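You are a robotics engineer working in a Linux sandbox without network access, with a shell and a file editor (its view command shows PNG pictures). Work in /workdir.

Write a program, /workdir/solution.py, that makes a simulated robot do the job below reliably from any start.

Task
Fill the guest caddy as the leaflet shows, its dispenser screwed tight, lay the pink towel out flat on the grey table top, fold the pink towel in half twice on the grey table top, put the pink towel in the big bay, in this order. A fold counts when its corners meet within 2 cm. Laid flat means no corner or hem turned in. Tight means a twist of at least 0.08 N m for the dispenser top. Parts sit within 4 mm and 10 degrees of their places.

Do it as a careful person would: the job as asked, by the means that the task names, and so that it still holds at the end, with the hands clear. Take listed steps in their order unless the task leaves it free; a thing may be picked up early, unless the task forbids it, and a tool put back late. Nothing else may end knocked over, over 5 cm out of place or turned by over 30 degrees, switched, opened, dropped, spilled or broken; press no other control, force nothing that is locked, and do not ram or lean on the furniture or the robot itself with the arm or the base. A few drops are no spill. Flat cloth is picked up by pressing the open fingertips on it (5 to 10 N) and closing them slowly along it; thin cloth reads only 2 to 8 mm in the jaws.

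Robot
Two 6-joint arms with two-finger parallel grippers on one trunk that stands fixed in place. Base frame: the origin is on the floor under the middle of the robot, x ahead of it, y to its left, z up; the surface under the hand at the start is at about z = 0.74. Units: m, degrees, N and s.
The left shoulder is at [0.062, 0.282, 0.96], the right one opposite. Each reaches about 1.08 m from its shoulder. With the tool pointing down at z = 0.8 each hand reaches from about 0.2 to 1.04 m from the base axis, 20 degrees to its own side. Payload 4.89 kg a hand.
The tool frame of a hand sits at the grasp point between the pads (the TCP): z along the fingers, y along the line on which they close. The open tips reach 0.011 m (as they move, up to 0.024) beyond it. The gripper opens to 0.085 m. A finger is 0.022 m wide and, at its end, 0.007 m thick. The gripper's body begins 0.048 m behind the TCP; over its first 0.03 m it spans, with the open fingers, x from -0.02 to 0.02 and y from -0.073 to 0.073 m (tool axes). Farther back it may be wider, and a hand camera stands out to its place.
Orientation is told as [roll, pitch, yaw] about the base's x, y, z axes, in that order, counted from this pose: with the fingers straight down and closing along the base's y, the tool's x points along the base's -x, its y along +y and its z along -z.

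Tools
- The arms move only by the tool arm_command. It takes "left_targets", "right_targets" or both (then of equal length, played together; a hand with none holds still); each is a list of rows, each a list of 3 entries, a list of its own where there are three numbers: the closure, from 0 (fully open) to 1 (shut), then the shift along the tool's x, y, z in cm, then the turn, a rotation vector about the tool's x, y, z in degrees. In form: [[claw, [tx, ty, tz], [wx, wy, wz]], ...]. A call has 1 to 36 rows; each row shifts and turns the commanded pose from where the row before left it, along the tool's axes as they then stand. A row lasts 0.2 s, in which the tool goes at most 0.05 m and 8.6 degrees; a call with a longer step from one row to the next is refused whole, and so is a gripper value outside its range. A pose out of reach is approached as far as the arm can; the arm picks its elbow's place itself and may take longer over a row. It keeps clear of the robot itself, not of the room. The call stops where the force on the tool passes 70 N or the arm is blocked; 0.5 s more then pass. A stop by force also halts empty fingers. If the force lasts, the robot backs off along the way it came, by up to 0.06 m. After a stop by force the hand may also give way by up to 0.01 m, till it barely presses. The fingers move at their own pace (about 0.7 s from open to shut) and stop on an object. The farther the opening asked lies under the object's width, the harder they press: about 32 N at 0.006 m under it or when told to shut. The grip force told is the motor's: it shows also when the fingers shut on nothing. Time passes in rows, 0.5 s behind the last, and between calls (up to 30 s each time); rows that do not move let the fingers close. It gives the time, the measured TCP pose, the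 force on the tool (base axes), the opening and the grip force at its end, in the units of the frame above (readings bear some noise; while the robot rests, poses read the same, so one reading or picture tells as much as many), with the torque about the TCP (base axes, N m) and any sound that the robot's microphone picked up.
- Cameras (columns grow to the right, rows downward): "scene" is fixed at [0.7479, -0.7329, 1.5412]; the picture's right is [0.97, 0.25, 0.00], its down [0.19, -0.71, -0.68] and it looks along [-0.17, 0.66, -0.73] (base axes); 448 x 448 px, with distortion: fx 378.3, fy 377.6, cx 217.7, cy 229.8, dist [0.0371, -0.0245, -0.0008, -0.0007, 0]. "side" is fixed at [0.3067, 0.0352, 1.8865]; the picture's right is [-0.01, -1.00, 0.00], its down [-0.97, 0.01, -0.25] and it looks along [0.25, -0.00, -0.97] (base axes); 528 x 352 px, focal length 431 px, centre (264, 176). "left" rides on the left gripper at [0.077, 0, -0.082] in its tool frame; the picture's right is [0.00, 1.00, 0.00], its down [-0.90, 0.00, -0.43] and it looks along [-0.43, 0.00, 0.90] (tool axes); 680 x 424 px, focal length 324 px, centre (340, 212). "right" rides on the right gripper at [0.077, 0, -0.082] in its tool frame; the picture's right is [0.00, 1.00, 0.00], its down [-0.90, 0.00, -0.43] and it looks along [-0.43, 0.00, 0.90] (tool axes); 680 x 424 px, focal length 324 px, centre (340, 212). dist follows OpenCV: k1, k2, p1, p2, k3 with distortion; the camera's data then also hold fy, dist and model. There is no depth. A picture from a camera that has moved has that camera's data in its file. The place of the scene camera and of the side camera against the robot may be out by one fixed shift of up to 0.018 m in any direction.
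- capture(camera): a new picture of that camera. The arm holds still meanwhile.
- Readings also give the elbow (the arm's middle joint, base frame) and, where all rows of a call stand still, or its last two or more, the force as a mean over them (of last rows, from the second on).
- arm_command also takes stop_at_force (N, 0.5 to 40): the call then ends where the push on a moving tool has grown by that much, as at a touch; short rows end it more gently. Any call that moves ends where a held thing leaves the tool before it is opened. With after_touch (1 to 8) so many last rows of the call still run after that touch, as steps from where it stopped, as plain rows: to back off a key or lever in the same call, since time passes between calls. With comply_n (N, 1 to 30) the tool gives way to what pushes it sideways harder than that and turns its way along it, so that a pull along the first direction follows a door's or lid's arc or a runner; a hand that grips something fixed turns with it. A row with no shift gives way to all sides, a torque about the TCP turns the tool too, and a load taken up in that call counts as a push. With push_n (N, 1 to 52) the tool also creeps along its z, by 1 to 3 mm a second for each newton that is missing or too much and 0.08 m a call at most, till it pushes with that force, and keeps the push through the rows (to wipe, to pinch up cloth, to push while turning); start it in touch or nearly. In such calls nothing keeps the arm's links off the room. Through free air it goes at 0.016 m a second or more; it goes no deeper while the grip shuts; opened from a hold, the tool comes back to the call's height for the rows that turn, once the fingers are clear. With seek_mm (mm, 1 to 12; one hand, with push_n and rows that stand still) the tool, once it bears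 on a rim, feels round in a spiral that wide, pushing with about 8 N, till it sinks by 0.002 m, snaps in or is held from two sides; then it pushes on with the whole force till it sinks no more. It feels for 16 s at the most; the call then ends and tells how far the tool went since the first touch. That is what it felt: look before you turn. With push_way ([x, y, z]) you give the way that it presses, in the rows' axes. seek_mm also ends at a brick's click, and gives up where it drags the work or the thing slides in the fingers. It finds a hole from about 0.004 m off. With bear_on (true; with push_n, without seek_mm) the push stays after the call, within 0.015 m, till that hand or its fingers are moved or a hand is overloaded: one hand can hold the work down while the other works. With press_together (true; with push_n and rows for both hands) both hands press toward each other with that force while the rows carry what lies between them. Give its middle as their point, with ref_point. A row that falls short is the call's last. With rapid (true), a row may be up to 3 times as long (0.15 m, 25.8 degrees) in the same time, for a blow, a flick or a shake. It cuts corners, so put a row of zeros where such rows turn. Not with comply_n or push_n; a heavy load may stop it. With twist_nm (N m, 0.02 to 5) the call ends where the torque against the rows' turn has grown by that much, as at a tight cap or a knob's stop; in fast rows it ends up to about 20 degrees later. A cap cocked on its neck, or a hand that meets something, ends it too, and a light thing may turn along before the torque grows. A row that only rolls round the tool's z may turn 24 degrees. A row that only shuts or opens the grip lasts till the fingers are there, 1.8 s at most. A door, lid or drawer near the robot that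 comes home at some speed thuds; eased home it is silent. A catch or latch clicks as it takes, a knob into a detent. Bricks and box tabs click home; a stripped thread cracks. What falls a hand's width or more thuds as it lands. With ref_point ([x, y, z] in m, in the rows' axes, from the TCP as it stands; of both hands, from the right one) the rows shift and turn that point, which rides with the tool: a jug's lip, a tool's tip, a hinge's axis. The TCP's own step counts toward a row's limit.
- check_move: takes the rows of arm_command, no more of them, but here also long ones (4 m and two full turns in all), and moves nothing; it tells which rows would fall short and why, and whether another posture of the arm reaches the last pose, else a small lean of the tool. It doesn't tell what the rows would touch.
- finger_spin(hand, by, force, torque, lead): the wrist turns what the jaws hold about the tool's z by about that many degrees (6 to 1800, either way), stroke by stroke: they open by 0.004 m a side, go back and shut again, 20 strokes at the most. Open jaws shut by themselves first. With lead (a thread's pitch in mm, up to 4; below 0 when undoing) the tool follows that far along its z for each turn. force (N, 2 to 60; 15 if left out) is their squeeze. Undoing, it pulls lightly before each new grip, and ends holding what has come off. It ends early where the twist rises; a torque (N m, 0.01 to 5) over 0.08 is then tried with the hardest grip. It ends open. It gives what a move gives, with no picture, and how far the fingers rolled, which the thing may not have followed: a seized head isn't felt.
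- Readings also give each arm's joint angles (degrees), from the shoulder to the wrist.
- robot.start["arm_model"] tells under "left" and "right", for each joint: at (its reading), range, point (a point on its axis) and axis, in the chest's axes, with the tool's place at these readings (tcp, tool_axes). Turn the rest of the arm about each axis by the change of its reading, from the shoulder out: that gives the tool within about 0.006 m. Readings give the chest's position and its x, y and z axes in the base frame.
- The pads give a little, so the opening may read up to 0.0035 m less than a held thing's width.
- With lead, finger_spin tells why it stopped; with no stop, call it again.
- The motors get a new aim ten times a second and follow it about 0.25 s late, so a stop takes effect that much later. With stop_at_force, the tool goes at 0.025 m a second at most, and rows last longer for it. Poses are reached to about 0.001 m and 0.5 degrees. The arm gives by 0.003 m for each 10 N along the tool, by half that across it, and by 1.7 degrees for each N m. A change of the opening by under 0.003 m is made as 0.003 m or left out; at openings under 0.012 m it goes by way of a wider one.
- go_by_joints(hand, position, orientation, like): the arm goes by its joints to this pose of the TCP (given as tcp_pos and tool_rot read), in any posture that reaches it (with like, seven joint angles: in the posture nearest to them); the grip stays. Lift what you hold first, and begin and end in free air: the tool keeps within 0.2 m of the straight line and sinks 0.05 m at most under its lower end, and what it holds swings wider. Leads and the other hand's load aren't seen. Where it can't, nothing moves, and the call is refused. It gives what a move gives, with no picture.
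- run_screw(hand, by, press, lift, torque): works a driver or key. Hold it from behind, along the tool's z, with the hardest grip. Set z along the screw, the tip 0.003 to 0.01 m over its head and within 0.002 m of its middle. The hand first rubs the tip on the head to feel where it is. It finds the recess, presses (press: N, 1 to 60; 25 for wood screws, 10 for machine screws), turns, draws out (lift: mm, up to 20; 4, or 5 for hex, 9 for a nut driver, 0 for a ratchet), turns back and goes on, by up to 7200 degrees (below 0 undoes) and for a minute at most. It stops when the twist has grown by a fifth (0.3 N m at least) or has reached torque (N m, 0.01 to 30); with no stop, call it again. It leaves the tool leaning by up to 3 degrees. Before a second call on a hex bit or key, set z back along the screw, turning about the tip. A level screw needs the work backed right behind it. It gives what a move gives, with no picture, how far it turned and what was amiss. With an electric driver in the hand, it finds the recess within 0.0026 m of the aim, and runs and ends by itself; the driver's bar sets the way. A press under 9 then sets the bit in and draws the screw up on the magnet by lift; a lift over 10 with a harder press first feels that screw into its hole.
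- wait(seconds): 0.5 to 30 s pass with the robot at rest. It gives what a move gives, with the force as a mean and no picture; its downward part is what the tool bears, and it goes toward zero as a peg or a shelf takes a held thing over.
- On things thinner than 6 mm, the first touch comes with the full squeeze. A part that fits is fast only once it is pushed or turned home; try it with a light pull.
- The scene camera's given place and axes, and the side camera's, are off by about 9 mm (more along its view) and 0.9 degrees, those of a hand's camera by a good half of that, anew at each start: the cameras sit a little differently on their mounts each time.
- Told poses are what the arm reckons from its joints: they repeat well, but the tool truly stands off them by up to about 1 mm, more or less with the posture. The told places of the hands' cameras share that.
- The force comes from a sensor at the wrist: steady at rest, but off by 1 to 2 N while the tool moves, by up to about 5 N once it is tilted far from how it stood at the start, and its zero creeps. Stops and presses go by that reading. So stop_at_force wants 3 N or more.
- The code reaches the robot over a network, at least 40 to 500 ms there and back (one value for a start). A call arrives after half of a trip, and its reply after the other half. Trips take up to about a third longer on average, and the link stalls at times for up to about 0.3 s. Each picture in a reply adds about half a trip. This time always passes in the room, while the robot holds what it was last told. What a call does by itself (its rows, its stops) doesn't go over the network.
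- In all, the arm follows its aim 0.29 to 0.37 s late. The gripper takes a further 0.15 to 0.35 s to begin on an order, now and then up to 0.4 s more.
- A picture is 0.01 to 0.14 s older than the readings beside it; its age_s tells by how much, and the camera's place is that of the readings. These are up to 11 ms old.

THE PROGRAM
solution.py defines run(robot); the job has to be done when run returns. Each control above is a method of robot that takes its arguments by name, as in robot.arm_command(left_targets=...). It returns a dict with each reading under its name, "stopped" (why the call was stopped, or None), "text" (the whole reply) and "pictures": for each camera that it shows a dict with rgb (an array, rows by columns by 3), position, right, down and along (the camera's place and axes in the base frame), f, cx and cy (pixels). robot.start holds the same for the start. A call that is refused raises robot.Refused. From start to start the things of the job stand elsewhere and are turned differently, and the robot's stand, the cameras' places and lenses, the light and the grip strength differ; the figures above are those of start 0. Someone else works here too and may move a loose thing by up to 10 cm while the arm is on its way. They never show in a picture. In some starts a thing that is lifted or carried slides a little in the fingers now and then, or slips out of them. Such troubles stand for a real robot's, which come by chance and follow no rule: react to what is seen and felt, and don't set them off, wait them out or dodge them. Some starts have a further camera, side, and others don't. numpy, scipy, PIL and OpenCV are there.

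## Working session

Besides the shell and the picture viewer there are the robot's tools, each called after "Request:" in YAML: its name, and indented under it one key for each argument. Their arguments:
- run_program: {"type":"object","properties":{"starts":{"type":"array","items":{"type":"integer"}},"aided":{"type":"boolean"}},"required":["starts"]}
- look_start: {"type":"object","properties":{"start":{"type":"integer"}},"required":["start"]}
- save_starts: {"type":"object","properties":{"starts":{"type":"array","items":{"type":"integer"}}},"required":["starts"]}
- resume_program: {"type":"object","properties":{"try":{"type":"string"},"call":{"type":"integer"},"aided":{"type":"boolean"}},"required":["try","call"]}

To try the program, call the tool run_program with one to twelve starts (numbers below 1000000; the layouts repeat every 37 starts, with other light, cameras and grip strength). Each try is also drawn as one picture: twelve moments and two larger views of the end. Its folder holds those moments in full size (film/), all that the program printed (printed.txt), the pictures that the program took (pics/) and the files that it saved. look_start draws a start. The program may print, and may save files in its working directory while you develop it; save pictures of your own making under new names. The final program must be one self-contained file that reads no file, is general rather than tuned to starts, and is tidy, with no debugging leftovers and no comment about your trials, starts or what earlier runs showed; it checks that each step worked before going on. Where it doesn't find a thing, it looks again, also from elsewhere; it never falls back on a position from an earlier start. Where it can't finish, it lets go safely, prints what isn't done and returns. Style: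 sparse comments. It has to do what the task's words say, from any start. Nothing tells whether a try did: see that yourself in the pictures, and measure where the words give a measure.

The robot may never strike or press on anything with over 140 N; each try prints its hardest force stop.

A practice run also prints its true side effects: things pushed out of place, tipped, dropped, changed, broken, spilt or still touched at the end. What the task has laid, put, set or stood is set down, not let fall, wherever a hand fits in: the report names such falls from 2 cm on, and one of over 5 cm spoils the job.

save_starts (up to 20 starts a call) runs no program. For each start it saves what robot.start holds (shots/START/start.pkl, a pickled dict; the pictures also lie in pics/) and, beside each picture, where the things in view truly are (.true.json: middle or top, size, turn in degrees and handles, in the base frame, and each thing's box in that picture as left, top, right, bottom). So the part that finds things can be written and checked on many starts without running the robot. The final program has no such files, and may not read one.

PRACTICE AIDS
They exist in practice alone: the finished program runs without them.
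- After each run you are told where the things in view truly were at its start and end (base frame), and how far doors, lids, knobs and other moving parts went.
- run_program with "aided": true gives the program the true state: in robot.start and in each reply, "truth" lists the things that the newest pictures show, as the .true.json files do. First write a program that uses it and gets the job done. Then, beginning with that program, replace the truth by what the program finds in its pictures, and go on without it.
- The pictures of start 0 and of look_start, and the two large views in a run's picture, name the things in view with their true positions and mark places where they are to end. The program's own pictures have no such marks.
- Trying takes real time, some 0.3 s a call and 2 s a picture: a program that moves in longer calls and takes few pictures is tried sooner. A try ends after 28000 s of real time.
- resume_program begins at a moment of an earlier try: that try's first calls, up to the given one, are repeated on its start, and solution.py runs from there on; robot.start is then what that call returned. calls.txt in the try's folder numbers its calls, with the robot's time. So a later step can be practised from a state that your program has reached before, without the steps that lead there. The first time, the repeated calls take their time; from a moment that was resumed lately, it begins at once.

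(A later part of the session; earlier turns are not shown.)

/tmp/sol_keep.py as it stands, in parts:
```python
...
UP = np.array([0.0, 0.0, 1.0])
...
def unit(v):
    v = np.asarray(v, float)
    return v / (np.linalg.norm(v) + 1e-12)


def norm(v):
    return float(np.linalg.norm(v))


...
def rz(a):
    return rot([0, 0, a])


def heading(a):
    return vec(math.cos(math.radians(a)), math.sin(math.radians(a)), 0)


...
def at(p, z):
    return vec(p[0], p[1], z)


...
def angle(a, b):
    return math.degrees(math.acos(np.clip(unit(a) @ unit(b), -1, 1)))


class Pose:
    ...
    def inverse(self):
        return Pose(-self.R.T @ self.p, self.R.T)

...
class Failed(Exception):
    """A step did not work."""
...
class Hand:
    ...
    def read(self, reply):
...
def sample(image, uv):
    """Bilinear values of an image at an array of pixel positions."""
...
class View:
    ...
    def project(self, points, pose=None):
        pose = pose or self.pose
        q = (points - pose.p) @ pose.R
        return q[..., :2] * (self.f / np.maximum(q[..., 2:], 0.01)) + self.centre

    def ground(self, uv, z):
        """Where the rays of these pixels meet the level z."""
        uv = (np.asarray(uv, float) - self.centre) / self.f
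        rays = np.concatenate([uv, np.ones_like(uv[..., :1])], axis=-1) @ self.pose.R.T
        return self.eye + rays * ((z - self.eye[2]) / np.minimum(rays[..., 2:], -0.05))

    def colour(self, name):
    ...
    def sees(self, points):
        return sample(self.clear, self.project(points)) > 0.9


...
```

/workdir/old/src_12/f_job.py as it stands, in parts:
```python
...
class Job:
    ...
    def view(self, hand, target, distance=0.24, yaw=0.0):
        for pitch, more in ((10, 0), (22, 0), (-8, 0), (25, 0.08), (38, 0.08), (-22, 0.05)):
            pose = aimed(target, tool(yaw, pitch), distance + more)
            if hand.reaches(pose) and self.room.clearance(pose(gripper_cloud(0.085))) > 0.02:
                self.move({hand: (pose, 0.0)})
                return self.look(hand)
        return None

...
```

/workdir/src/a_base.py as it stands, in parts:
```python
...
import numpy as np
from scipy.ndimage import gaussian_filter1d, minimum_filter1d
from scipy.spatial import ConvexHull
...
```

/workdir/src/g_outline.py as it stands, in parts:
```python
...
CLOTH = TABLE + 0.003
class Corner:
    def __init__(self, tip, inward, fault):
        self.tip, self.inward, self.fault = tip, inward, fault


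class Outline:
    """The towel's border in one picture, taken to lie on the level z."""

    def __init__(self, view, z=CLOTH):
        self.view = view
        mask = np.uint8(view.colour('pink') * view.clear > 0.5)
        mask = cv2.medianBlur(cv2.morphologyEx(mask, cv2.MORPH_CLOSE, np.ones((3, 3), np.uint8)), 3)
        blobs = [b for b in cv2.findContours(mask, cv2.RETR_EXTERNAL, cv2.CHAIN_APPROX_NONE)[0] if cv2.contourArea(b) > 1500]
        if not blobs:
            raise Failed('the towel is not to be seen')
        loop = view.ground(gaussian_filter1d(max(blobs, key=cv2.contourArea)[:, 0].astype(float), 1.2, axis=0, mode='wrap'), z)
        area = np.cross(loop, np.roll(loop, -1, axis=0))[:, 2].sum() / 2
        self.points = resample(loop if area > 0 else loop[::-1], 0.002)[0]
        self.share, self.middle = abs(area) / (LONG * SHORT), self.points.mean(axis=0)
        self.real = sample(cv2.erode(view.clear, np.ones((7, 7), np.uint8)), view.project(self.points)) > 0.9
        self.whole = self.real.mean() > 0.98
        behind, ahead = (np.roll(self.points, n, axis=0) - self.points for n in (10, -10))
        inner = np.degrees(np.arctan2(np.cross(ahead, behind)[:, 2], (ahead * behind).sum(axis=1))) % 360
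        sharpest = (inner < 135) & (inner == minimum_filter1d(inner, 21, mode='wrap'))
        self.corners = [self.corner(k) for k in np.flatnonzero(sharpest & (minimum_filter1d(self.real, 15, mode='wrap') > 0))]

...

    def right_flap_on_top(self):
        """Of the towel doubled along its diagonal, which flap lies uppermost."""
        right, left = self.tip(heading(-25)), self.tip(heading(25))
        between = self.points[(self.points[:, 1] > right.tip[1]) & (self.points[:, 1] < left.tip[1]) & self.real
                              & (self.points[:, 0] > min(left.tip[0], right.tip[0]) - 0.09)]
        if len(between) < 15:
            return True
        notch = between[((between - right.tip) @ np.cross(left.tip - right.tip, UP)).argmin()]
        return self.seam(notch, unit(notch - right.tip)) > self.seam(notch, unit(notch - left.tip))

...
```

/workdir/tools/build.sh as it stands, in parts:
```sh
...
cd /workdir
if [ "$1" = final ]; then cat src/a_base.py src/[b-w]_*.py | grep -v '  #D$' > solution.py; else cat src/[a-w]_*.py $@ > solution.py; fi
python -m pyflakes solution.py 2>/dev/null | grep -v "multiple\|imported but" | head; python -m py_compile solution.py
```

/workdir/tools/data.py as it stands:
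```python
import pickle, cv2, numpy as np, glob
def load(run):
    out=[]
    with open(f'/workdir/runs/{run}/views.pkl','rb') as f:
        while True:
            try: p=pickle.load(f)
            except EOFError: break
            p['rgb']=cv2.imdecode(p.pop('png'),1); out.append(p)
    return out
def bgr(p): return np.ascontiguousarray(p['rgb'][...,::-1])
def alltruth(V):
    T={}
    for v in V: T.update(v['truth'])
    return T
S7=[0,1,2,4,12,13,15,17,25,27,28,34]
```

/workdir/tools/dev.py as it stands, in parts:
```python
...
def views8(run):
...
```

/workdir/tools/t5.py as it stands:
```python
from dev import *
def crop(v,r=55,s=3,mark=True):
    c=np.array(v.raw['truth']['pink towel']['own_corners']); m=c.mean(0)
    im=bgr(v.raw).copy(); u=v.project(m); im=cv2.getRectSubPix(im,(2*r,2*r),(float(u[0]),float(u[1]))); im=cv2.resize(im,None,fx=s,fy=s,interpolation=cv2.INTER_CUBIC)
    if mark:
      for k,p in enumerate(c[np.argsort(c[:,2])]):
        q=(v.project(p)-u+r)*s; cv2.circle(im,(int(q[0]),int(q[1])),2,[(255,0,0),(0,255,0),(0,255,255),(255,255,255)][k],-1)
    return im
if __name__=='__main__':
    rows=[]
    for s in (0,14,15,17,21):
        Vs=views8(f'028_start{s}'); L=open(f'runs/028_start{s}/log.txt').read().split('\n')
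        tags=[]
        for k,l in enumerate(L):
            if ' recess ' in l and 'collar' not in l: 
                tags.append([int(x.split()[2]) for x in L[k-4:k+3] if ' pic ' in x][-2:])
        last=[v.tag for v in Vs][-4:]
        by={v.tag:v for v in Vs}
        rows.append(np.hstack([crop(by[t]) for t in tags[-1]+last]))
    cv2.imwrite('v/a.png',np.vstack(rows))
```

View /workdir/v/a.png

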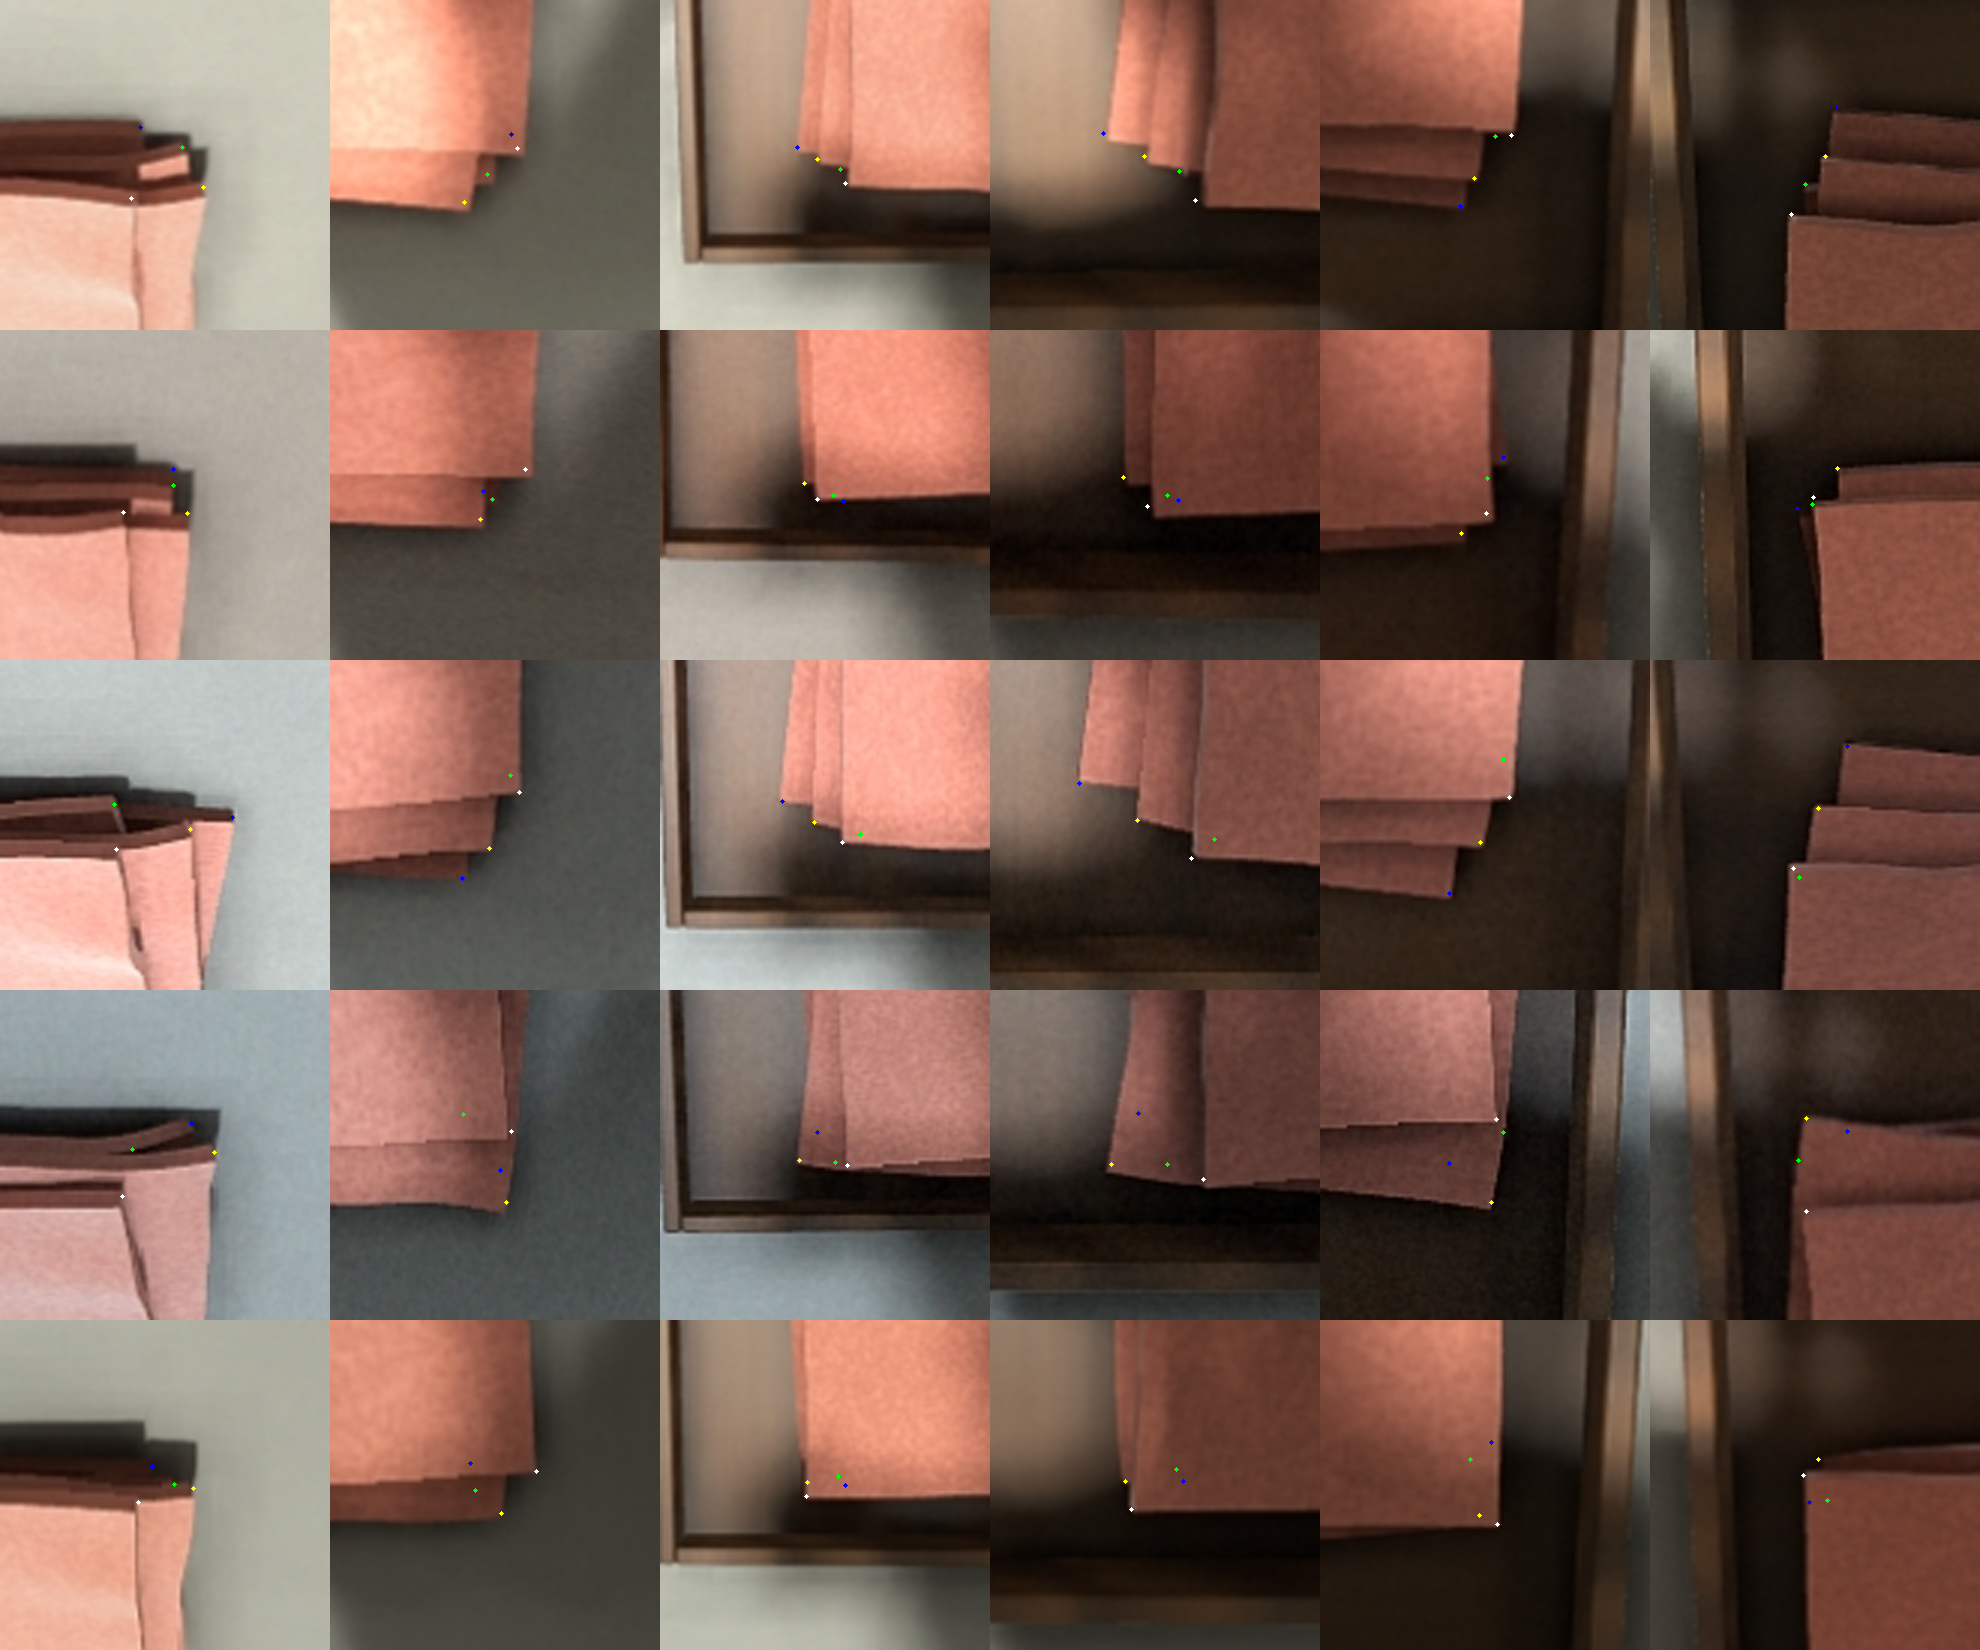

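```bash
cd /workdir; cp -r src old/src_14; sed -n 1,125p src/c_view.py; cat tools/tq.py | head -40; ls runs | sed 's/_start.*//' | uniq -c | tr '\n' ' '
```

```text
# Hue (degrees in log chroma against the table), its spread, the least and the most saturation.
COLOURS = {
    'green': (-147, 24, 0.075, 9),
    'yellow': (-84, 11, 0.09, 9),
    'board': (-56, 9, 0.2, 9),
    'wood': (-35, 11, 0.11, 9),
    'pink': (-12, 9, 0.2, 9),
    'metal': (-45, 24, 0.04, 0.3),
    'blue': (150, 25, 0.2, 9),
}


def ramp(x, low, high):
    return np.clip((x - low) / (high - low), 0, 1)


def sample(image, uv):
    """Bilinear values of an image at an array of pixel positions."""
    flat = uv.reshape(-1, 2).astype(np.float32)
    n = len(flat)
    flat = np.resize(flat, (n // 1024 + 1, 1024, 2))
    out = cv2.remap(image, flat, None, cv2.INTER_LINEAR, borderMode=cv2.BORDER_CONSTANT)
    return out.reshape((-1,) + image.shape[2:])[:n].reshape(uv.shape[:-1] + image.shape[2:])


CAMERA = Pose([0.077, 0, -0.082], rot([0, -25.4, 0]) @ rz(90))


class View:
    """One picture of a hand camera; mount is that camera's shared correction."""

    def __init__(self, picture, mount, hand, gap):
        self.told = hand @ CAMERA
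        self.mount, self.hand, self.gap = mount, hand, gap
        self.f, self.centre = picture['f'], vec(picture['cx'] - 0.5, picture['cy'] - 0.5)
        logs = np.log(cv2.GaussianBlur(picture['rgb'].astype(np.float32), (0, 0), 0.7) + 8)
        self.size = logs.shape[1::-1]
        self.light = logs.mean(axis=2)
        chroma = np.dstack([logs[..., 0] - logs[..., 1], logs[..., 2] - logs[..., 1]])
        some = chroma[::3, ::3][(self.light[::3, ::3] > 4.2) & (self.light[::3, ::3] < 5.5)]
        counts = np.histogram2d(*some.T, bins=41, range=[[-0.205, 0.205]] * 2)[0]
        grey = np.unravel_index(cv2.GaussianBlur(counts, (0, 0), 1).argmax(), counts.shape)
        self.chroma = chroma - np.float32(mount.setdefault('grey', (vec(*grey) - 20) * 0.01))
        self.saturation, hue = cv2.cartToPolar(self.chroma[..., 0], self.chroma[..., 1], angleInDegrees=True)
        self.hue, self.burnt = hue, ramp(logs[..., 0], math.log(215), math.log(252))
        self.maps = {}
        self.update()

    def update(self):
        self.pose = self.told @ self.mount['fix']
        self.eye = self.pose.p
        self.clear = np.zeros(self.size[::-1], np.float32)
        self.clear[3:-3, 3:-3] = 1
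        for piece in finger_outlines(self.gap):
            hull = cv2.convexHull(self.project(self.hand(piece)).astype(np.int32))
            cv2.fillConvexPoly(self.clear, hull, 0)
            cv2.polylines(self.clear, [hull], True, 0, 11 if self.mount['known'] else 45)

    def project(self, points, pose=None):
        pose = pose or self.pose
        q = (points - pose.p) @ pose.R
        return q[..., :2] * (self.f / np.maximum(q[..., 2:], 0.01)) + self.centre

    def ground(self, uv, z):
        """Where the rays of these pixels meet the level z."""
        uv = (np.asarray(uv, float) - self.centre) / self.f
        rays = np.concatenate([uv, np.ones_like(uv[..., :1])], axis=-1) @ self.pose.R.T
        return self.eye + rays * ((z - self.eye[2]) / np.minimum(rays[..., 2:], -0.05))

    def colour(self, name):
        if name not in self.maps:
            hue, spread, least, most = COLOURS[name]
            off = np.abs((self.hue - hue + 180) % 360 - 180)
            self.maps[name] = (ramp(off, 1.6 * spread, 0.8 * spread) * ramp(self.saturation, 0.6 * least, 1.4 * least)
                               * ramp(self.saturation, 1.2 * most, 0.8 * most) * ramp(self.light, 3.2, 3.6)).astype(np.float32)
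            if name == 'pink':
                red, blue = self.chroma[..., 0], self.chroma[..., 1]
                self.maps[name][(self.burnt > 0) & (red - blue > 0.14 - 0.095 * self.burnt) & (red > 0.12 - 0.115 * self.burnt)
                                & (np.abs(blue + 0.091) < 0.079)] = 1
        return self.maps[name]

    def features(self, name):
        """Brightness, chroma and the share of one colour, in one image."""
        if (name,) not in self.maps:
            self.maps[name,] = np.dstack([self.light, self.chroma, self.colour(name)])
        return self.maps[name,]

    def ridges(self):
        """For eight directions, how near each pixel is to an edge that faces that way."""
        if 'ridges' not in self.maps:
            image = np.dstack([self.light, 1.5 * cv2.GaussianBlur(self.chroma, (0, 0), 0.8)])
            gx, gy = (cv2.Sobel(image, -1, *d, scale=0.25) for d in ((1, 0), (0, 1)))
            xx, yy, xy = ((a * b).sum(axis=2) for a, b in ((gx, gx), (gy, gy), (gx, gy)))
            power = xx + yy + 1e-9
            strength = power / (power + 0.1 ** 2) * self.clear
            maps = []
            for a in np.arange(8) * np.pi / 4:
                facing = (((xx - yy) * math.cos(a) + 2 * xy * math.sin(a)) / power).clip(0) ** 2
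                maps.append(cv2.blur(cv2.dilate(strength * facing, np.ones((3, 3), np.uint8)), (3, 3)))
            self.maps['ridges'] = np.array(maps)
        return self.maps['ridges']

    def sees(self, points):
        return sample(self.clear, self.project(points)) > 0.9


def finger_outlines(gap):
    """Convex outlines of what the gripper's own camera sees of it, in tool axes."""
    tip, y = tip_reach(gap), gap / 2
    pieces = []
    for s in (-1, 1):
        pad = [(y, tip), (y + 0.008, tip), (y + 0.014, tip - 0.02), (y, tip - 0.04), (y + 0.018, tip - 0.04)]
        link = [(y, tip - 0.038), (y + 0.022, tip - 0.038), (0.075, -0.055), (max(0, y - 0.025), -0.055)]
        pieces.append(np.array([(x, s * a, z) for x in (-0.011, 0.011) for a, z in pad]))
        pieces.append(np.array([(x, s * a, z) for x in (-0.016, 0.016) for a, z in link]))
    return pieces


def ring(radius, z=0.0, x=0.0, y=0.0, n=28):
    a = np.arange(n) * 2 * np.pi / n
    return np.c_[x + radius * np.cos(a), y + radius * np.sin(a), np.full(n, z)]


import sys,re,numpy as np
# per-stage analysis of folds
def stages(run,s):
    L=open(f'/workdir/runs/{run}_start{s}/log.txt').read().split('\n')
    k=[i for i,l in enumerate(L) if 'FLAT' in l]
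    if not k: return []
    out=[]; T=None; cur=None
    for l in L[k[0]-1:]:
        m=re.search(r'  (T\w*) (\[\[.*?\]\])',l)
        if m:
            X=np.array(eval(m[2]))*1000; X[:,2]-=740
            if m[1]=='T':
                T=X
                if cur is not None and len(cur['peek'])>=2 and 'after' not in cur: cur['after']=X
            elif cur is not None: cur['peek'].append(X)
        if ' pair ' in l: cur=dict(before=T,at={},peek=[],gap={},carry=[]); out.append(cur)
        m=re.search(r'  at (\w) (\S+)',l)
        if m and cur is not None: cur['at'][m[1]]=np.array(eval(m[2]))
        m=re.search(r'pinch \S+ \S+ (\w) .*gap (\S+)',l)
        if m and cur is not None: cur['gap'][m[1]]=float(m[2])
        m=re.search(r'carry (\w) .*gap (\S+)',l)
        if m and cur is not None: cur['carry'].append(float(m[2]))
    return out
def order(T):
    c=T.mean(0); return [max(range(4),key=lambda i:(T[i]-c)[:2]@d) for d in ((1,1),(-1,1),(-1,-1),(1,-1))]
if __name__=='__main__':
  for s in sys.argv[2:]:
    S=stages(sys.argv[1],s)
    if not S or 'after' not in S[0]: continue
    a=S[0]; fl,nl,nr,fr=order(a['before']); T=a['before']; txt=[]
    for name,(p,q) in (('far',(fl,fr)),('near',(nl,nr))):
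        mid=(T[p]+T[q])/2; d=(T[p]-T[q])[:2]; n=np.linalg.norm(d)
        at=min(a['at'].items(),key=lambda x:np.linalg.norm((x[1]-mid)[:2])) if a['at'] else ('?',mid)
        H=a['peek'][0]; A=a['after']
        txt.append('%s len %d %s off %5.1f hang %3d res (%3d,%3d)'%(name,n,at[0],(at[1]-mid)[:2]@d/n,H[q,2]-H[p,2],*(A[p]-A[q])[:2]))
    print(s.ljust(4),' | '.join(txt))
      1 003       1 004       1 005       4 006      12 007       6 008      12 010      12 011      12 013       1 014       1 015       1 016       1 017       1 018       1 019      12 020      12 021      12 022      12 023      12 024      12 025      12 026      12 027      12 028       1 029       1 030 
```

```bash
cd /workdir; python - <<'E'
import re
s=open('src/g_outline.py').read()
s=s.replace('''    def __init__(self, view, z=CLOTH):
        self.view = view
        mask = np.uint8(view.colour('pink') * view.clear > 0.5)
''','''    def __init__(self, view, z, around, radius):
        self.view = view
        places = view.ground(np.dstack(np.meshgrid(*map(np.arange, view.size))), z)
        mask = np.uint8((view.colour('pink') * view.clear > 0.5) & (np.linalg.norm(places[..., :2] - around[:2], axis=2) < radius))
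''')
s=s.replace("if cv2.contourArea(b) > 1500]","if cv2.contourArea(b) > 600]")
s=s.replace('''    def right_flap_on_top(self):''','''    def stack(self, corner):
        """Of the layers' corners near this one (x across the hems, y across the side): the uppermost, the foremost, the outermost."""
        points = corner.inverse()(self.points[self.real])
        points = points[np.linalg.norm(points[:, :2], axis=1) < 0.07]
        if len(points) < 20:
            raise Failed('the towel has been moved')
        front, side = (points[(points @ heading(a)).argmax()] for a in (17, 81))
        xs, ys = front[0] + np.arange(-0.06, 0.0061, 0.0005), -np.arange(0.018, 0.065, 0.0015)[:, None]
        slopes, edges = np.arange(-0.24, 0.25, 0.03), []
        for slope in slopes:
            places = np.dstack(np.broadcast_arrays(xs + slope * ys, side[1] + ys, 0.006))
            steps = gaussian_filter1d(sample(self.view.light, self.view.project(corner(places))), 1.2, axis=1, order=1)
            edges.append(np.abs(np.median(steps - gaussian_filter1d(steps, 8, axis=1), axis=0)))
        edge = np.max(edges, axis=0)
        self.dbg = edge  #D
        k = next((k for k in range(8, len(xs)) if edge[k] > 3.2 * np.median(edge) + 0.003), len(xs) - 13)
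        k += edge[k:k + 5].argmax()
        beside = points[(points[:, 0] < xs[k]) & (points[:, 0] > xs[k] - 0.008), 1].max(initial=side[1] - 0.015)
        return np.array([(xs[k] + slopes[np.argmax(edges, axis=0)[k]] * (beside - side[1]), beside, 0), front, side])

    def right_flap_on_top(self):''')
open('src/g_outline.py','w').write(s)
E
cat > tools/t6.py <<'E'
from dev import *
from t5 import crop
rows=[]; E=[]
for run in sys.argv[1:]:
  for d in sorted(_g.glob(f'runs/{run}_start*')):
    Vs=views8(d[5:])
    for v in Vs:
        t=v.raw['truth'].get('pink towel')
        if not t: continue
        c=np.array(t['own_corners']); D=np.linalg.norm((c[:,None]-c[None])[...,:2],axis=2); m=c.mean(0)
        if D.max()>0.06 or c[:,2].max()>0.785 or unit(v.eye-m)[2]<0.9 or norm(v.eye-m)>float(os.environ.get('R',0.3)) or not v.sees(m[None])[0]: continue
        bay=c[:,2].min()>0.7465
        z=(0.746 if bay else 0.74)+0.019
        corner=Pose(at(m,z),rz(-90 if bay else 0))
        o=Outline(v,z,m,0.3); P=o.stack(corner); c=corner.inverse()(c[np.argsort(c[:,2])])
        est=max(norm((a-b)[:2]) for a in P for b in P); tf=max(norm((c[3]-q)[:2]) for q in c if q[0]>=c[3,0]-0.001 or q[1]>c[3,1])
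        print(d[9:],v.tag,'bay' if bay else 'tab','el %.0f'%angle(v.eye-m,UP),'Terr',((P[0]-c[3])[:2]*1000).round(0),'est %.0f true %.0f max %.0f'%(est*1000,tf*1000,D.max()*1000),'edge med %.4f'%np.median(o.dbg), [ '%.3f'%o.dbg[k] for k in range(1,len(o.dbg)-1) if o.dbg[k]==o.dbg[max(0,k-5):k+6].max() and o.dbg[k]>2*np.median(o.dbg)])
        E.append(est-tf)
print(np.mean(E),np.std(E))
E
cd tools; python t6.py 028
```

```text
Traceback (most recent call last):
  File "/workdir/tools/t6.py", line 5, in <module>
    for d in sorted(_g.glob(f'runs/{run}_start*')):
                    ^^
NameError: name '_g' is not defined
```

```bash
cd /workdir/tools; sed -i 's/^from t5 import crop/import glob as _g/' t6.py; python t6.py 028
```

```text
start0 58 tab el 16 Terr [1. 2.] est 22 true 22 max 22 edge med 0.0061 ['0.036', '0.024', '0.178', '0.061']
start0 61 tab el 15 Terr [-1.  2.] est 34 true 17 max 32 edge med 0.0053 ['0.034', '0.166', '0.041']
start0 64 tab el 16 Terr [1. 3.] est 23 true 21 max 21 edge med 0.0065 ['0.028', '0.172', '0.056']
start0 66 bay el 16 Terr [-5.  3.] est 30 true 23 max 23 edge med 0.0227 ['0.111', '0.058', '0.046']
start0 67 bay el 10 Terr [-4.  3.] est 28 true 23 max 23 edge med 0.0200 ['0.129', '0.119', '0.156']
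start0 68 bay el 20 Terr [ 25. -10.] est 34 true 23 max 23 edge med 0.0507 ['0.140', '0.110', '0.157']
start14 57 tab el 17 Terr [-2.  2.] est 21 true 17 max 25 edge med 0.0051 ['0.042', '0.165', '0.049']
start14 60 tab el 18 Terr [-1.  2.] est 20 true 17 max 17 edge med 0.0057 ['0.048', '0.185']
start14 62 bay el 21 Terr [-3.  3.] est 17 true 11 max 18 edge med 0.0054 ['0.081', '0.052', '0.023']
start14 63 bay el 8 Terr [-8.  5.] est 19 true 11 max 18 edge med 0.0047 ['0.154']
start14 64 bay el 22 Terr [-6.  2.] est 15 true 11 max 18 edge med 0.0043 ['0.012', '0.081', '0.250']
start15 60 tab el 16 Terr [-1.  2.] est 23 true 22 max 28 edge med 0.0089 ['0.018', '0.075', '0.159', '0.071']
start15 63 tab el 17 Terr [-1.  2.] est 21 true 19 max 19 edge med 0.0110 ['0.096', '0.146', '0.056']
start15 66 tab el 16 Terr [-1.  1.] est 26 true 29 max 29 edge med 0.0116 ['0.068', '0.179', '0.039']
start15 68 bay el 17 Terr [-1.  1.] est 34 true 27 max 33 edge med 0.0189 ['0.084', '0.049', '0.065']
start15 69 bay el 8 Terr [-0.  2.] est 29 true 27 max 33 edge med 0.0273 ['0.111', '0.083', '0.211']
start15 70 bay el 20 Terr [16. -4.] est 34 true 27 max 33 edge med 0.0284 ['0.070', '0.098', '0.186']
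start17 71 tab el 17 Terr [1. 2.] est 19 true 20 max 21 edge med 0.0076 ['0.050', '0.167', '0.052']
start17 73 bay el 19 Terr [-0.  3.] est 22 true 19 max 19 edge med 0.0200 ['0.137', '0.095']
start17 74 bay el 9 Terr [-1.  4.] est 25 true 19 max 19 edge med 0.0196 ['0.146', '0.291']
start17 75 bay el 21 Terr [1. 4.] est 21 true 19 max 19 edge med 0.0258 ['0.098', '0.168']
start21 56 tab el 17 Terr [-2.  0.] est 21 true 18 max 18 edge med 0.0107 ['0.083', '0.124', '0.049']
start21 59 tab el 17 Terr [-6. -0.] est 22 true 16 max 16 edge med 0.0065 ['0.024', '0.125', '0.097', '0.035']
start21 61 bay el 20 Terr [-2.  2.] est 10 true 3 max 15 edge med 0.0053 ['0.019', '0.018', '0.032', '0.044', '0.019']
start21 62 bay el 9 Terr [-11.   1.] est 12 true 3 max 15 edge med 0.0047 ['0.192', '0.091']
start21 63 bay el 22 Terr [-8.  0.] est 14 true 3 max 15 edge med 0.0040 ['0.247']
start5 58 tab el 16 Terr [ 23. -10.] est 36 true 34 max 34 edge med 0.0144 ['0.047', '0.029', '0.210', '0.055']
0.004775882824993899 0.004040228971121868
```

```bash
cd /workdir; python - <<'E'
s=open('src/g_outline.py').read()
s=s.replace("edges.append(np.abs(np.median(steps - gaussian_filter1d(steps, 8, axis=1), axis=0)))","steps = np.median(steps, axis=0)\n            edges.append(np.abs(steps - median_filter(steps, 21)))")
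s=s.replace("edge[k] > 3.2 * np.median(edge) + 0.003","edge[k] > 0.012 + 2 * np.median(edge[:60])")
open('src/g_outline.py','w').write(s)
s=open('src/a_base.py').read()
s=s.replace("gaussian_filter1d, minimum_filter1d","gaussian_filter1d, median_filter, minimum_filter1d")
open('src/a_base.py','w').write(s)
E
cd tools; sed -i 's/np.median(o.dbg)/np.median(o.dbg[:60])/g' t6.py; python t6.py 028
```

```text
start0 58 tab el 16 Terr [-0.  2.] est 23 true 22 max 22 edge med 0.0030 ['0.042', '0.206']
start0 61 tab el 15 Terr [-2.  4.] est 34 true 17 max 32 edge med 0.0024 ['0.041', '0.190', '0.033']
start0 64 tab el 16 Terr [-2.  3.] est 25 true 21 max 21 edge med 0.0027 ['0.034', '0.203']
start0 66 bay el 16 Terr [-9.  3.] est 34 true 23 max 23 edge med 0.0043 ['0.121', '0.045', '0.055']
start0 67 bay el 10 Terr [-5.  3.] est 28 true 23 max 23 edge med 0.0040 ['0.011', '0.145', '0.156', '0.203']
start0 68 bay el 20 Terr [-9.  2.] est 36 true 23 max 23 edge med 0.0042 ['0.151', '0.128', '0.202']
start14 57 tab el 17 Terr [-4.  2.] est 23 true 17 max 25 edge med 0.0034 ['0.007', '0.051', '0.193']
start14 60 tab el 18 Terr [-3.  2.] est 21 true 17 max 17 edge med 0.0042 ['0.059', '0.220']
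start14 62 bay el 21 Terr [-3.  3.] est 17 true 11 max 18 edge med 0.0047 ['0.009', '0.092', '0.068']
start14 63 bay el 8 Terr [-5.  5.] est 19 true 11 max 18 edge med 0.0045 ['0.181']
start14 64 bay el 22 Terr [-4.  2.] est 15 true 11 max 18 edge med 0.0042 ['0.103', '0.323']
start15 60 tab el 16 Terr [-2.  2.] est 23 true 22 max 28 edge med 0.0035 ['0.091', '0.175']
start15 63 tab el 17 Terr [-4.  2.] est 22 true 19 max 19 edge med 0.0030 ['0.118', '0.161']
start15 66 tab el 16 Terr [-4.  1.] est 28 true 29 max 29 edge med 0.0038 ['0.082', '0.206']
start15 68 bay el 17 Terr [-4.  1.] est 35 true 27 max 33 edge med 0.0053 ['0.095', '0.028', '0.052', '0.072']
start15 69 bay el 8 Terr [-3.  2.] est 29 true 27 max 33 edge med 0.0053 ['0.126', '0.111', '0.262']
start15 70 bay el 20 Terr [-2.  1.] est 35 true 27 max 33 edge med 0.0054 ['0.078', '0.113', '0.237']
start17 71 tab el 17 Terr [0. 2.] est 20 true 20 max 21 edge med 0.0037 ['0.059', '0.190']
start17 73 bay el 19 Terr [-4.  3.] est 25 true 19 max 19 edge med 0.0047 ['0.150', '0.020', '0.110']
start17 74 bay el 9 Terr [-4.  4.] est 25 true 19 max 19 edge med 0.0051 ['0.164', '0.340']
start17 75 bay el 21 Terr [-5.  4.] est 26 true 19 max 19 edge med 0.0037 ['0.114', '0.198']
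start21 56 tab el 17 Terr [-4.  0.] est 22 true 18 max 18 edge med 0.0036 ['0.098', '0.132', '0.049']
start21 59 tab el 17 Terr [-3. -0.] est 19 true 16 max 16 edge med 0.0037 ['0.148', '0.108', '0.033']
start21 61 bay el 20 Terr [-2.  2.] est 10 true 3 max 15 edge med 0.0041 ['0.018', '0.039', '0.057']
start21 62 bay el 9 Terr [-8.  1.] est 9 true 3 max 15 edge med 0.0039 ['0.193', '0.196']
start21 63 bay el 22 Terr [-5.  0.] est 11 true 3 max 15 edge med 0.0035 ['0.332']
start5 58 tab el 16 Terr [-2.  2.] est 37 true 34 max 34 edge med 0.0036 ['0.051', '0.009', '0.235', '0.046']
0.005551861198491139 0.0037329680692583214
```

```bash
cd /workdir; python - <<'E'
s=open('src/g_outline.py').read()
s=s.replace("""        k = next((k for k in range(8, len(xs)) if edge[k] > 0.012 + 2 * np.median(edge[:60])), len(xs) - 13)
        k += edge[k:k + 5].argmax()
""","""        k = next((k for k in range(8, len(xs)) if 0.016 + 2 * np.median(edge[:60]) < edge[k] == edge[k - 7:k + 8].max()), len(xs) - 13)
""")
s=s.replace("beside, 0), front, side])","beside - 0.0015, 0), front - (0.001, 0.001, 0), side - (0, 0.0015, 0)])")
open('src/g_outline.py','w').write(s)
E
cd tools; python t6.py 028 | cut -c1-60; R=0.45 python t6.py 027 026| cut -c1-150 | awk 'NR%2==0'
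```

```text
start0 58 tab el 16 Terr [1. 1.] est 21 true 22 max 22 edge 
start0 61 tab el 15 Terr [-1.  1.] est 33 true 17 max 32 edg
start0 64 tab el 16 Terr [-0.  1.] est 23 true 21 max 21 edg
start0 66 bay el 16 Terr [-4.  2.] est 29 true 23 max 23 edg
start0 67 bay el 10 Terr [-3.  1.] est 27 true 23 max 23 edg
start0 68 bay el 20 Terr [-1.  0.] est 32 true 23 max 23 edg
start14 57 tab el 17 Terr [ 1. -0.] est 18 true 17 max 25 ed
start14 60 tab el 18 Terr [-0.  0.] est 18 true 17 max 17 ed
start14 62 bay el 21 Terr [-2.  2.] est 16 true 11 max 18 ed
start14 63 bay el 8 Terr [6. 0.] est 18 true 11 max 18 edge 
start14 64 bay el 22 Terr [-1.  1.] est 14 true 11 max 18 ed
start15 60 tab el 16 Terr [-1.  1.] est 22 true 22 max 28 ed
start15 63 tab el 17 Terr [-1.  0.] est 19 true 19 max 19 ed
start15 66 tab el 16 Terr [-1. -1.] est 25 true 29 max 29 ed
start15 68 bay el 17 Terr [-1. -1.] est 33 true 27 max 33 ed
start15 69 bay el 8 Terr [-0.  0.] est 27 true 27 max 33 edg
start15 70 bay el 20 Terr [ 1. -0.] est 33 true 27 max 33 ed
start17 71 tab el 17 Terr [1. 1.] est 18 true 20 max 21 edge
start17 73 bay el 19 Terr [1. 2.] est 19 true 19 max 19 edge
start17 74 bay el 9 Terr [-1.  2.] est 24 true 19 max 19 edg
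start17 75 bay el 21 Terr [-1.  2.] est 21 true 19 max 19 ed
start21 56 tab el 17 Terr [ 0. -1.] est 18 true 18 max 18 ed
start21 59 tab el 17 Terr [-0. -1.] est 17 true 16 max 16 ed
start21 61 bay el 20 Terr [3. 0.] est 9 true 3 max 15 edge m
start21 62 bay el 9 Terr [ 0. -1.] est 1 true 3 max 15 edge 
start21 63 bay el 22 Terr [ 6. -2.] est 9 true 3 max 15 edge
start5 58 tab el 16 Terr [-1.  0.] est 35 true 34 max 34 edg
0.002814525562389836 0.003982567521486185
start107 17 tab el 16 Terr [-3.  1.] est 42 true 37 max 38 edge med 0.0030 ['0.048', '0.024', '0.020']
start128 15 tab el 16 Terr [-1.  1.] est 31 true 29 max 29 edge med 0.0031 ['0.056', '0.007', '0.037']
start16 15 tab el 17 Terr [1. 0.] est 24 true 22 max 22 edge med 0.0028 ['0.007', '0.006', '0.031', '0.006', '0.012']
start16 19 bay el 13 Terr [17. -4.] est 52 true 47 max 47 edge med 0.0080 ['0.026', '0.045', '0.209']
start165 17 tab el 16 Terr [-2.  0.] est 25 true 20 max 20 edge med 0.0020 ['0.024', '0.016']
start17 15 tab el 18 Terr [-1. -1.] est 21 true 18 max 22 edge med 0.0028 ['0.029', '0.008']
start17 19 bay el 14 Terr [-4.  2.] est 33 true 20 max 35 edge med 0.0034 ['0.009', '0.023', '0.053']
start33 16 tab el 17 Terr [-0.  1.] est 44 true 41 max 41 edge med 0.0055 ['0.056', '0.058']
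start54 19 tab el 17 Terr [1. 0.] est 55 true 55 max 55 edge med 0.0056 ['0.031', '0.020', '0.016']
start70 15 tab el 16 Terr [-1.  0.] est 37 true 33 max 33 edge med 0.0026 ['0.031', '0.026']
start90 13 tab el 18 Terr [-1.  0.] est 25 true 21 max 21 edge med 0.0028 ['0.037', '0.007', '0.007']
start90 17 bay el 14 Terr [-1.  7.] est 21 true 15 max 19 edge med 0.0022 ['0.026', '0.041', '0.011']
start107 15 tab el 16 Terr [1. 1.] est 33 true 17 max 26 edge med 0.0023 ['0.033', '0.006', '0.007']
start107 17 bay el 12 Terr [2. 7.] est 36 true 27 max 27 edge med 0.0022 ['0.021', '0.024', '0.031']
start128 14 tab el 16 Terr [-2. -0.] est 31 true 28 max 29 edge med 0.0032 ['0.036', '0.007', '0.014']
start128 16 bay el 13 Terr [17.  1.] est 18 true 18 max 18 edge med 0.0029 ['0.021', '0.043']
start16 16 tab el 15 Terr [ 1. -0.] est 22 true 21 max 21 edge med 0.0023 ['0.031', '0.032', '0.020']
start16 18 bay el 12 Terr [-0. -0.] est 44 true 16 max 16 edge med 0.0035 ['0.025', '0.036']
start165 17 tab el 17 Terr [-2. -1.] est 27 true 24 max 26 edge med 0.0020 ['0.025', '0.011']
start165 19 bay el 12 Terr [ 8. -2.] est 51 true 24 max 24 edge med 0.0024 ['0.017', '0.036']
start17 16 tab el 16 Terr [-0.  1.] est 15 true 13 max 22 edge med 0.0027 ['0.030']
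start17 18 bay el 12 Terr [-2.  1.] est 34 true 32 max 32 edge med 0.0038 ['0.030', '0.028', '0.035']
start53 16 tab el 16 Terr [2. 1.] est 24 true 21 max 30 edge med 0.0034 ['0.043', '0.018']
start53 18 bay el 12 Terr [-0.  0.] est 22 true 17 max 17 edge med 0.0033 ['0.037', '0.042']
start70 14 tab el 17 Terr [1. 1.] est 21 true 18 max 18 edge med 0.0020 ['0.025', '0.008']
start70 16 bay el 12 Terr [50. -9.] est 70 true 51 max 51 edge med 0.0170 ['0.180']
start90 14 tab el 17 Terr [-1.  0.] est 22 true 16 max 32 edge med 0.0026 ['0.030']
start90 16 bay el 13 Terr [-1.  0.] est 19 true 16 max 16 edge med 0.0024 ['0.027', '0.038']
```

```bash
cd /workdir/tools; cat > t7.py <<'E'
from dev import *
import glob as _g
ims=[]
for run,tag in (('026_start16',18),('026_start165',19),('026_start107',17),('027_start17',19),('028_start0',68),('028_start17',74),('028_start15',None),('028_start15',62)):
    Vs=views8(run); v=[v for v in Vs if v.tag==tag or tag is None and abs(v.raw['time']-583)<1.5][0]
    c=np.array(v.raw['truth']['pink towel']['own_corners']); m=c.mean(0); u=v.project(m); r=90
    a=cv2.getRectSubPix(bgr(v.raw),(2*r,2*r),(float(u[0]),float(u[1]))); b=cv2.getRectSubPix(np.uint8(v.colour('pink')*255),(2*r,2*r),(float(u[0]),float(u[1])))
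    ims.append(np.vstack([a,cv2.cvtColor(b,cv2.COLOR_GRAY2BGR)]))
cv2.imwrite('v/a.png',cv2.resize(np.hstack(ims),None,fx=1.35,fy=1.35))
E
python t7.py
```

```text
(no output)
```

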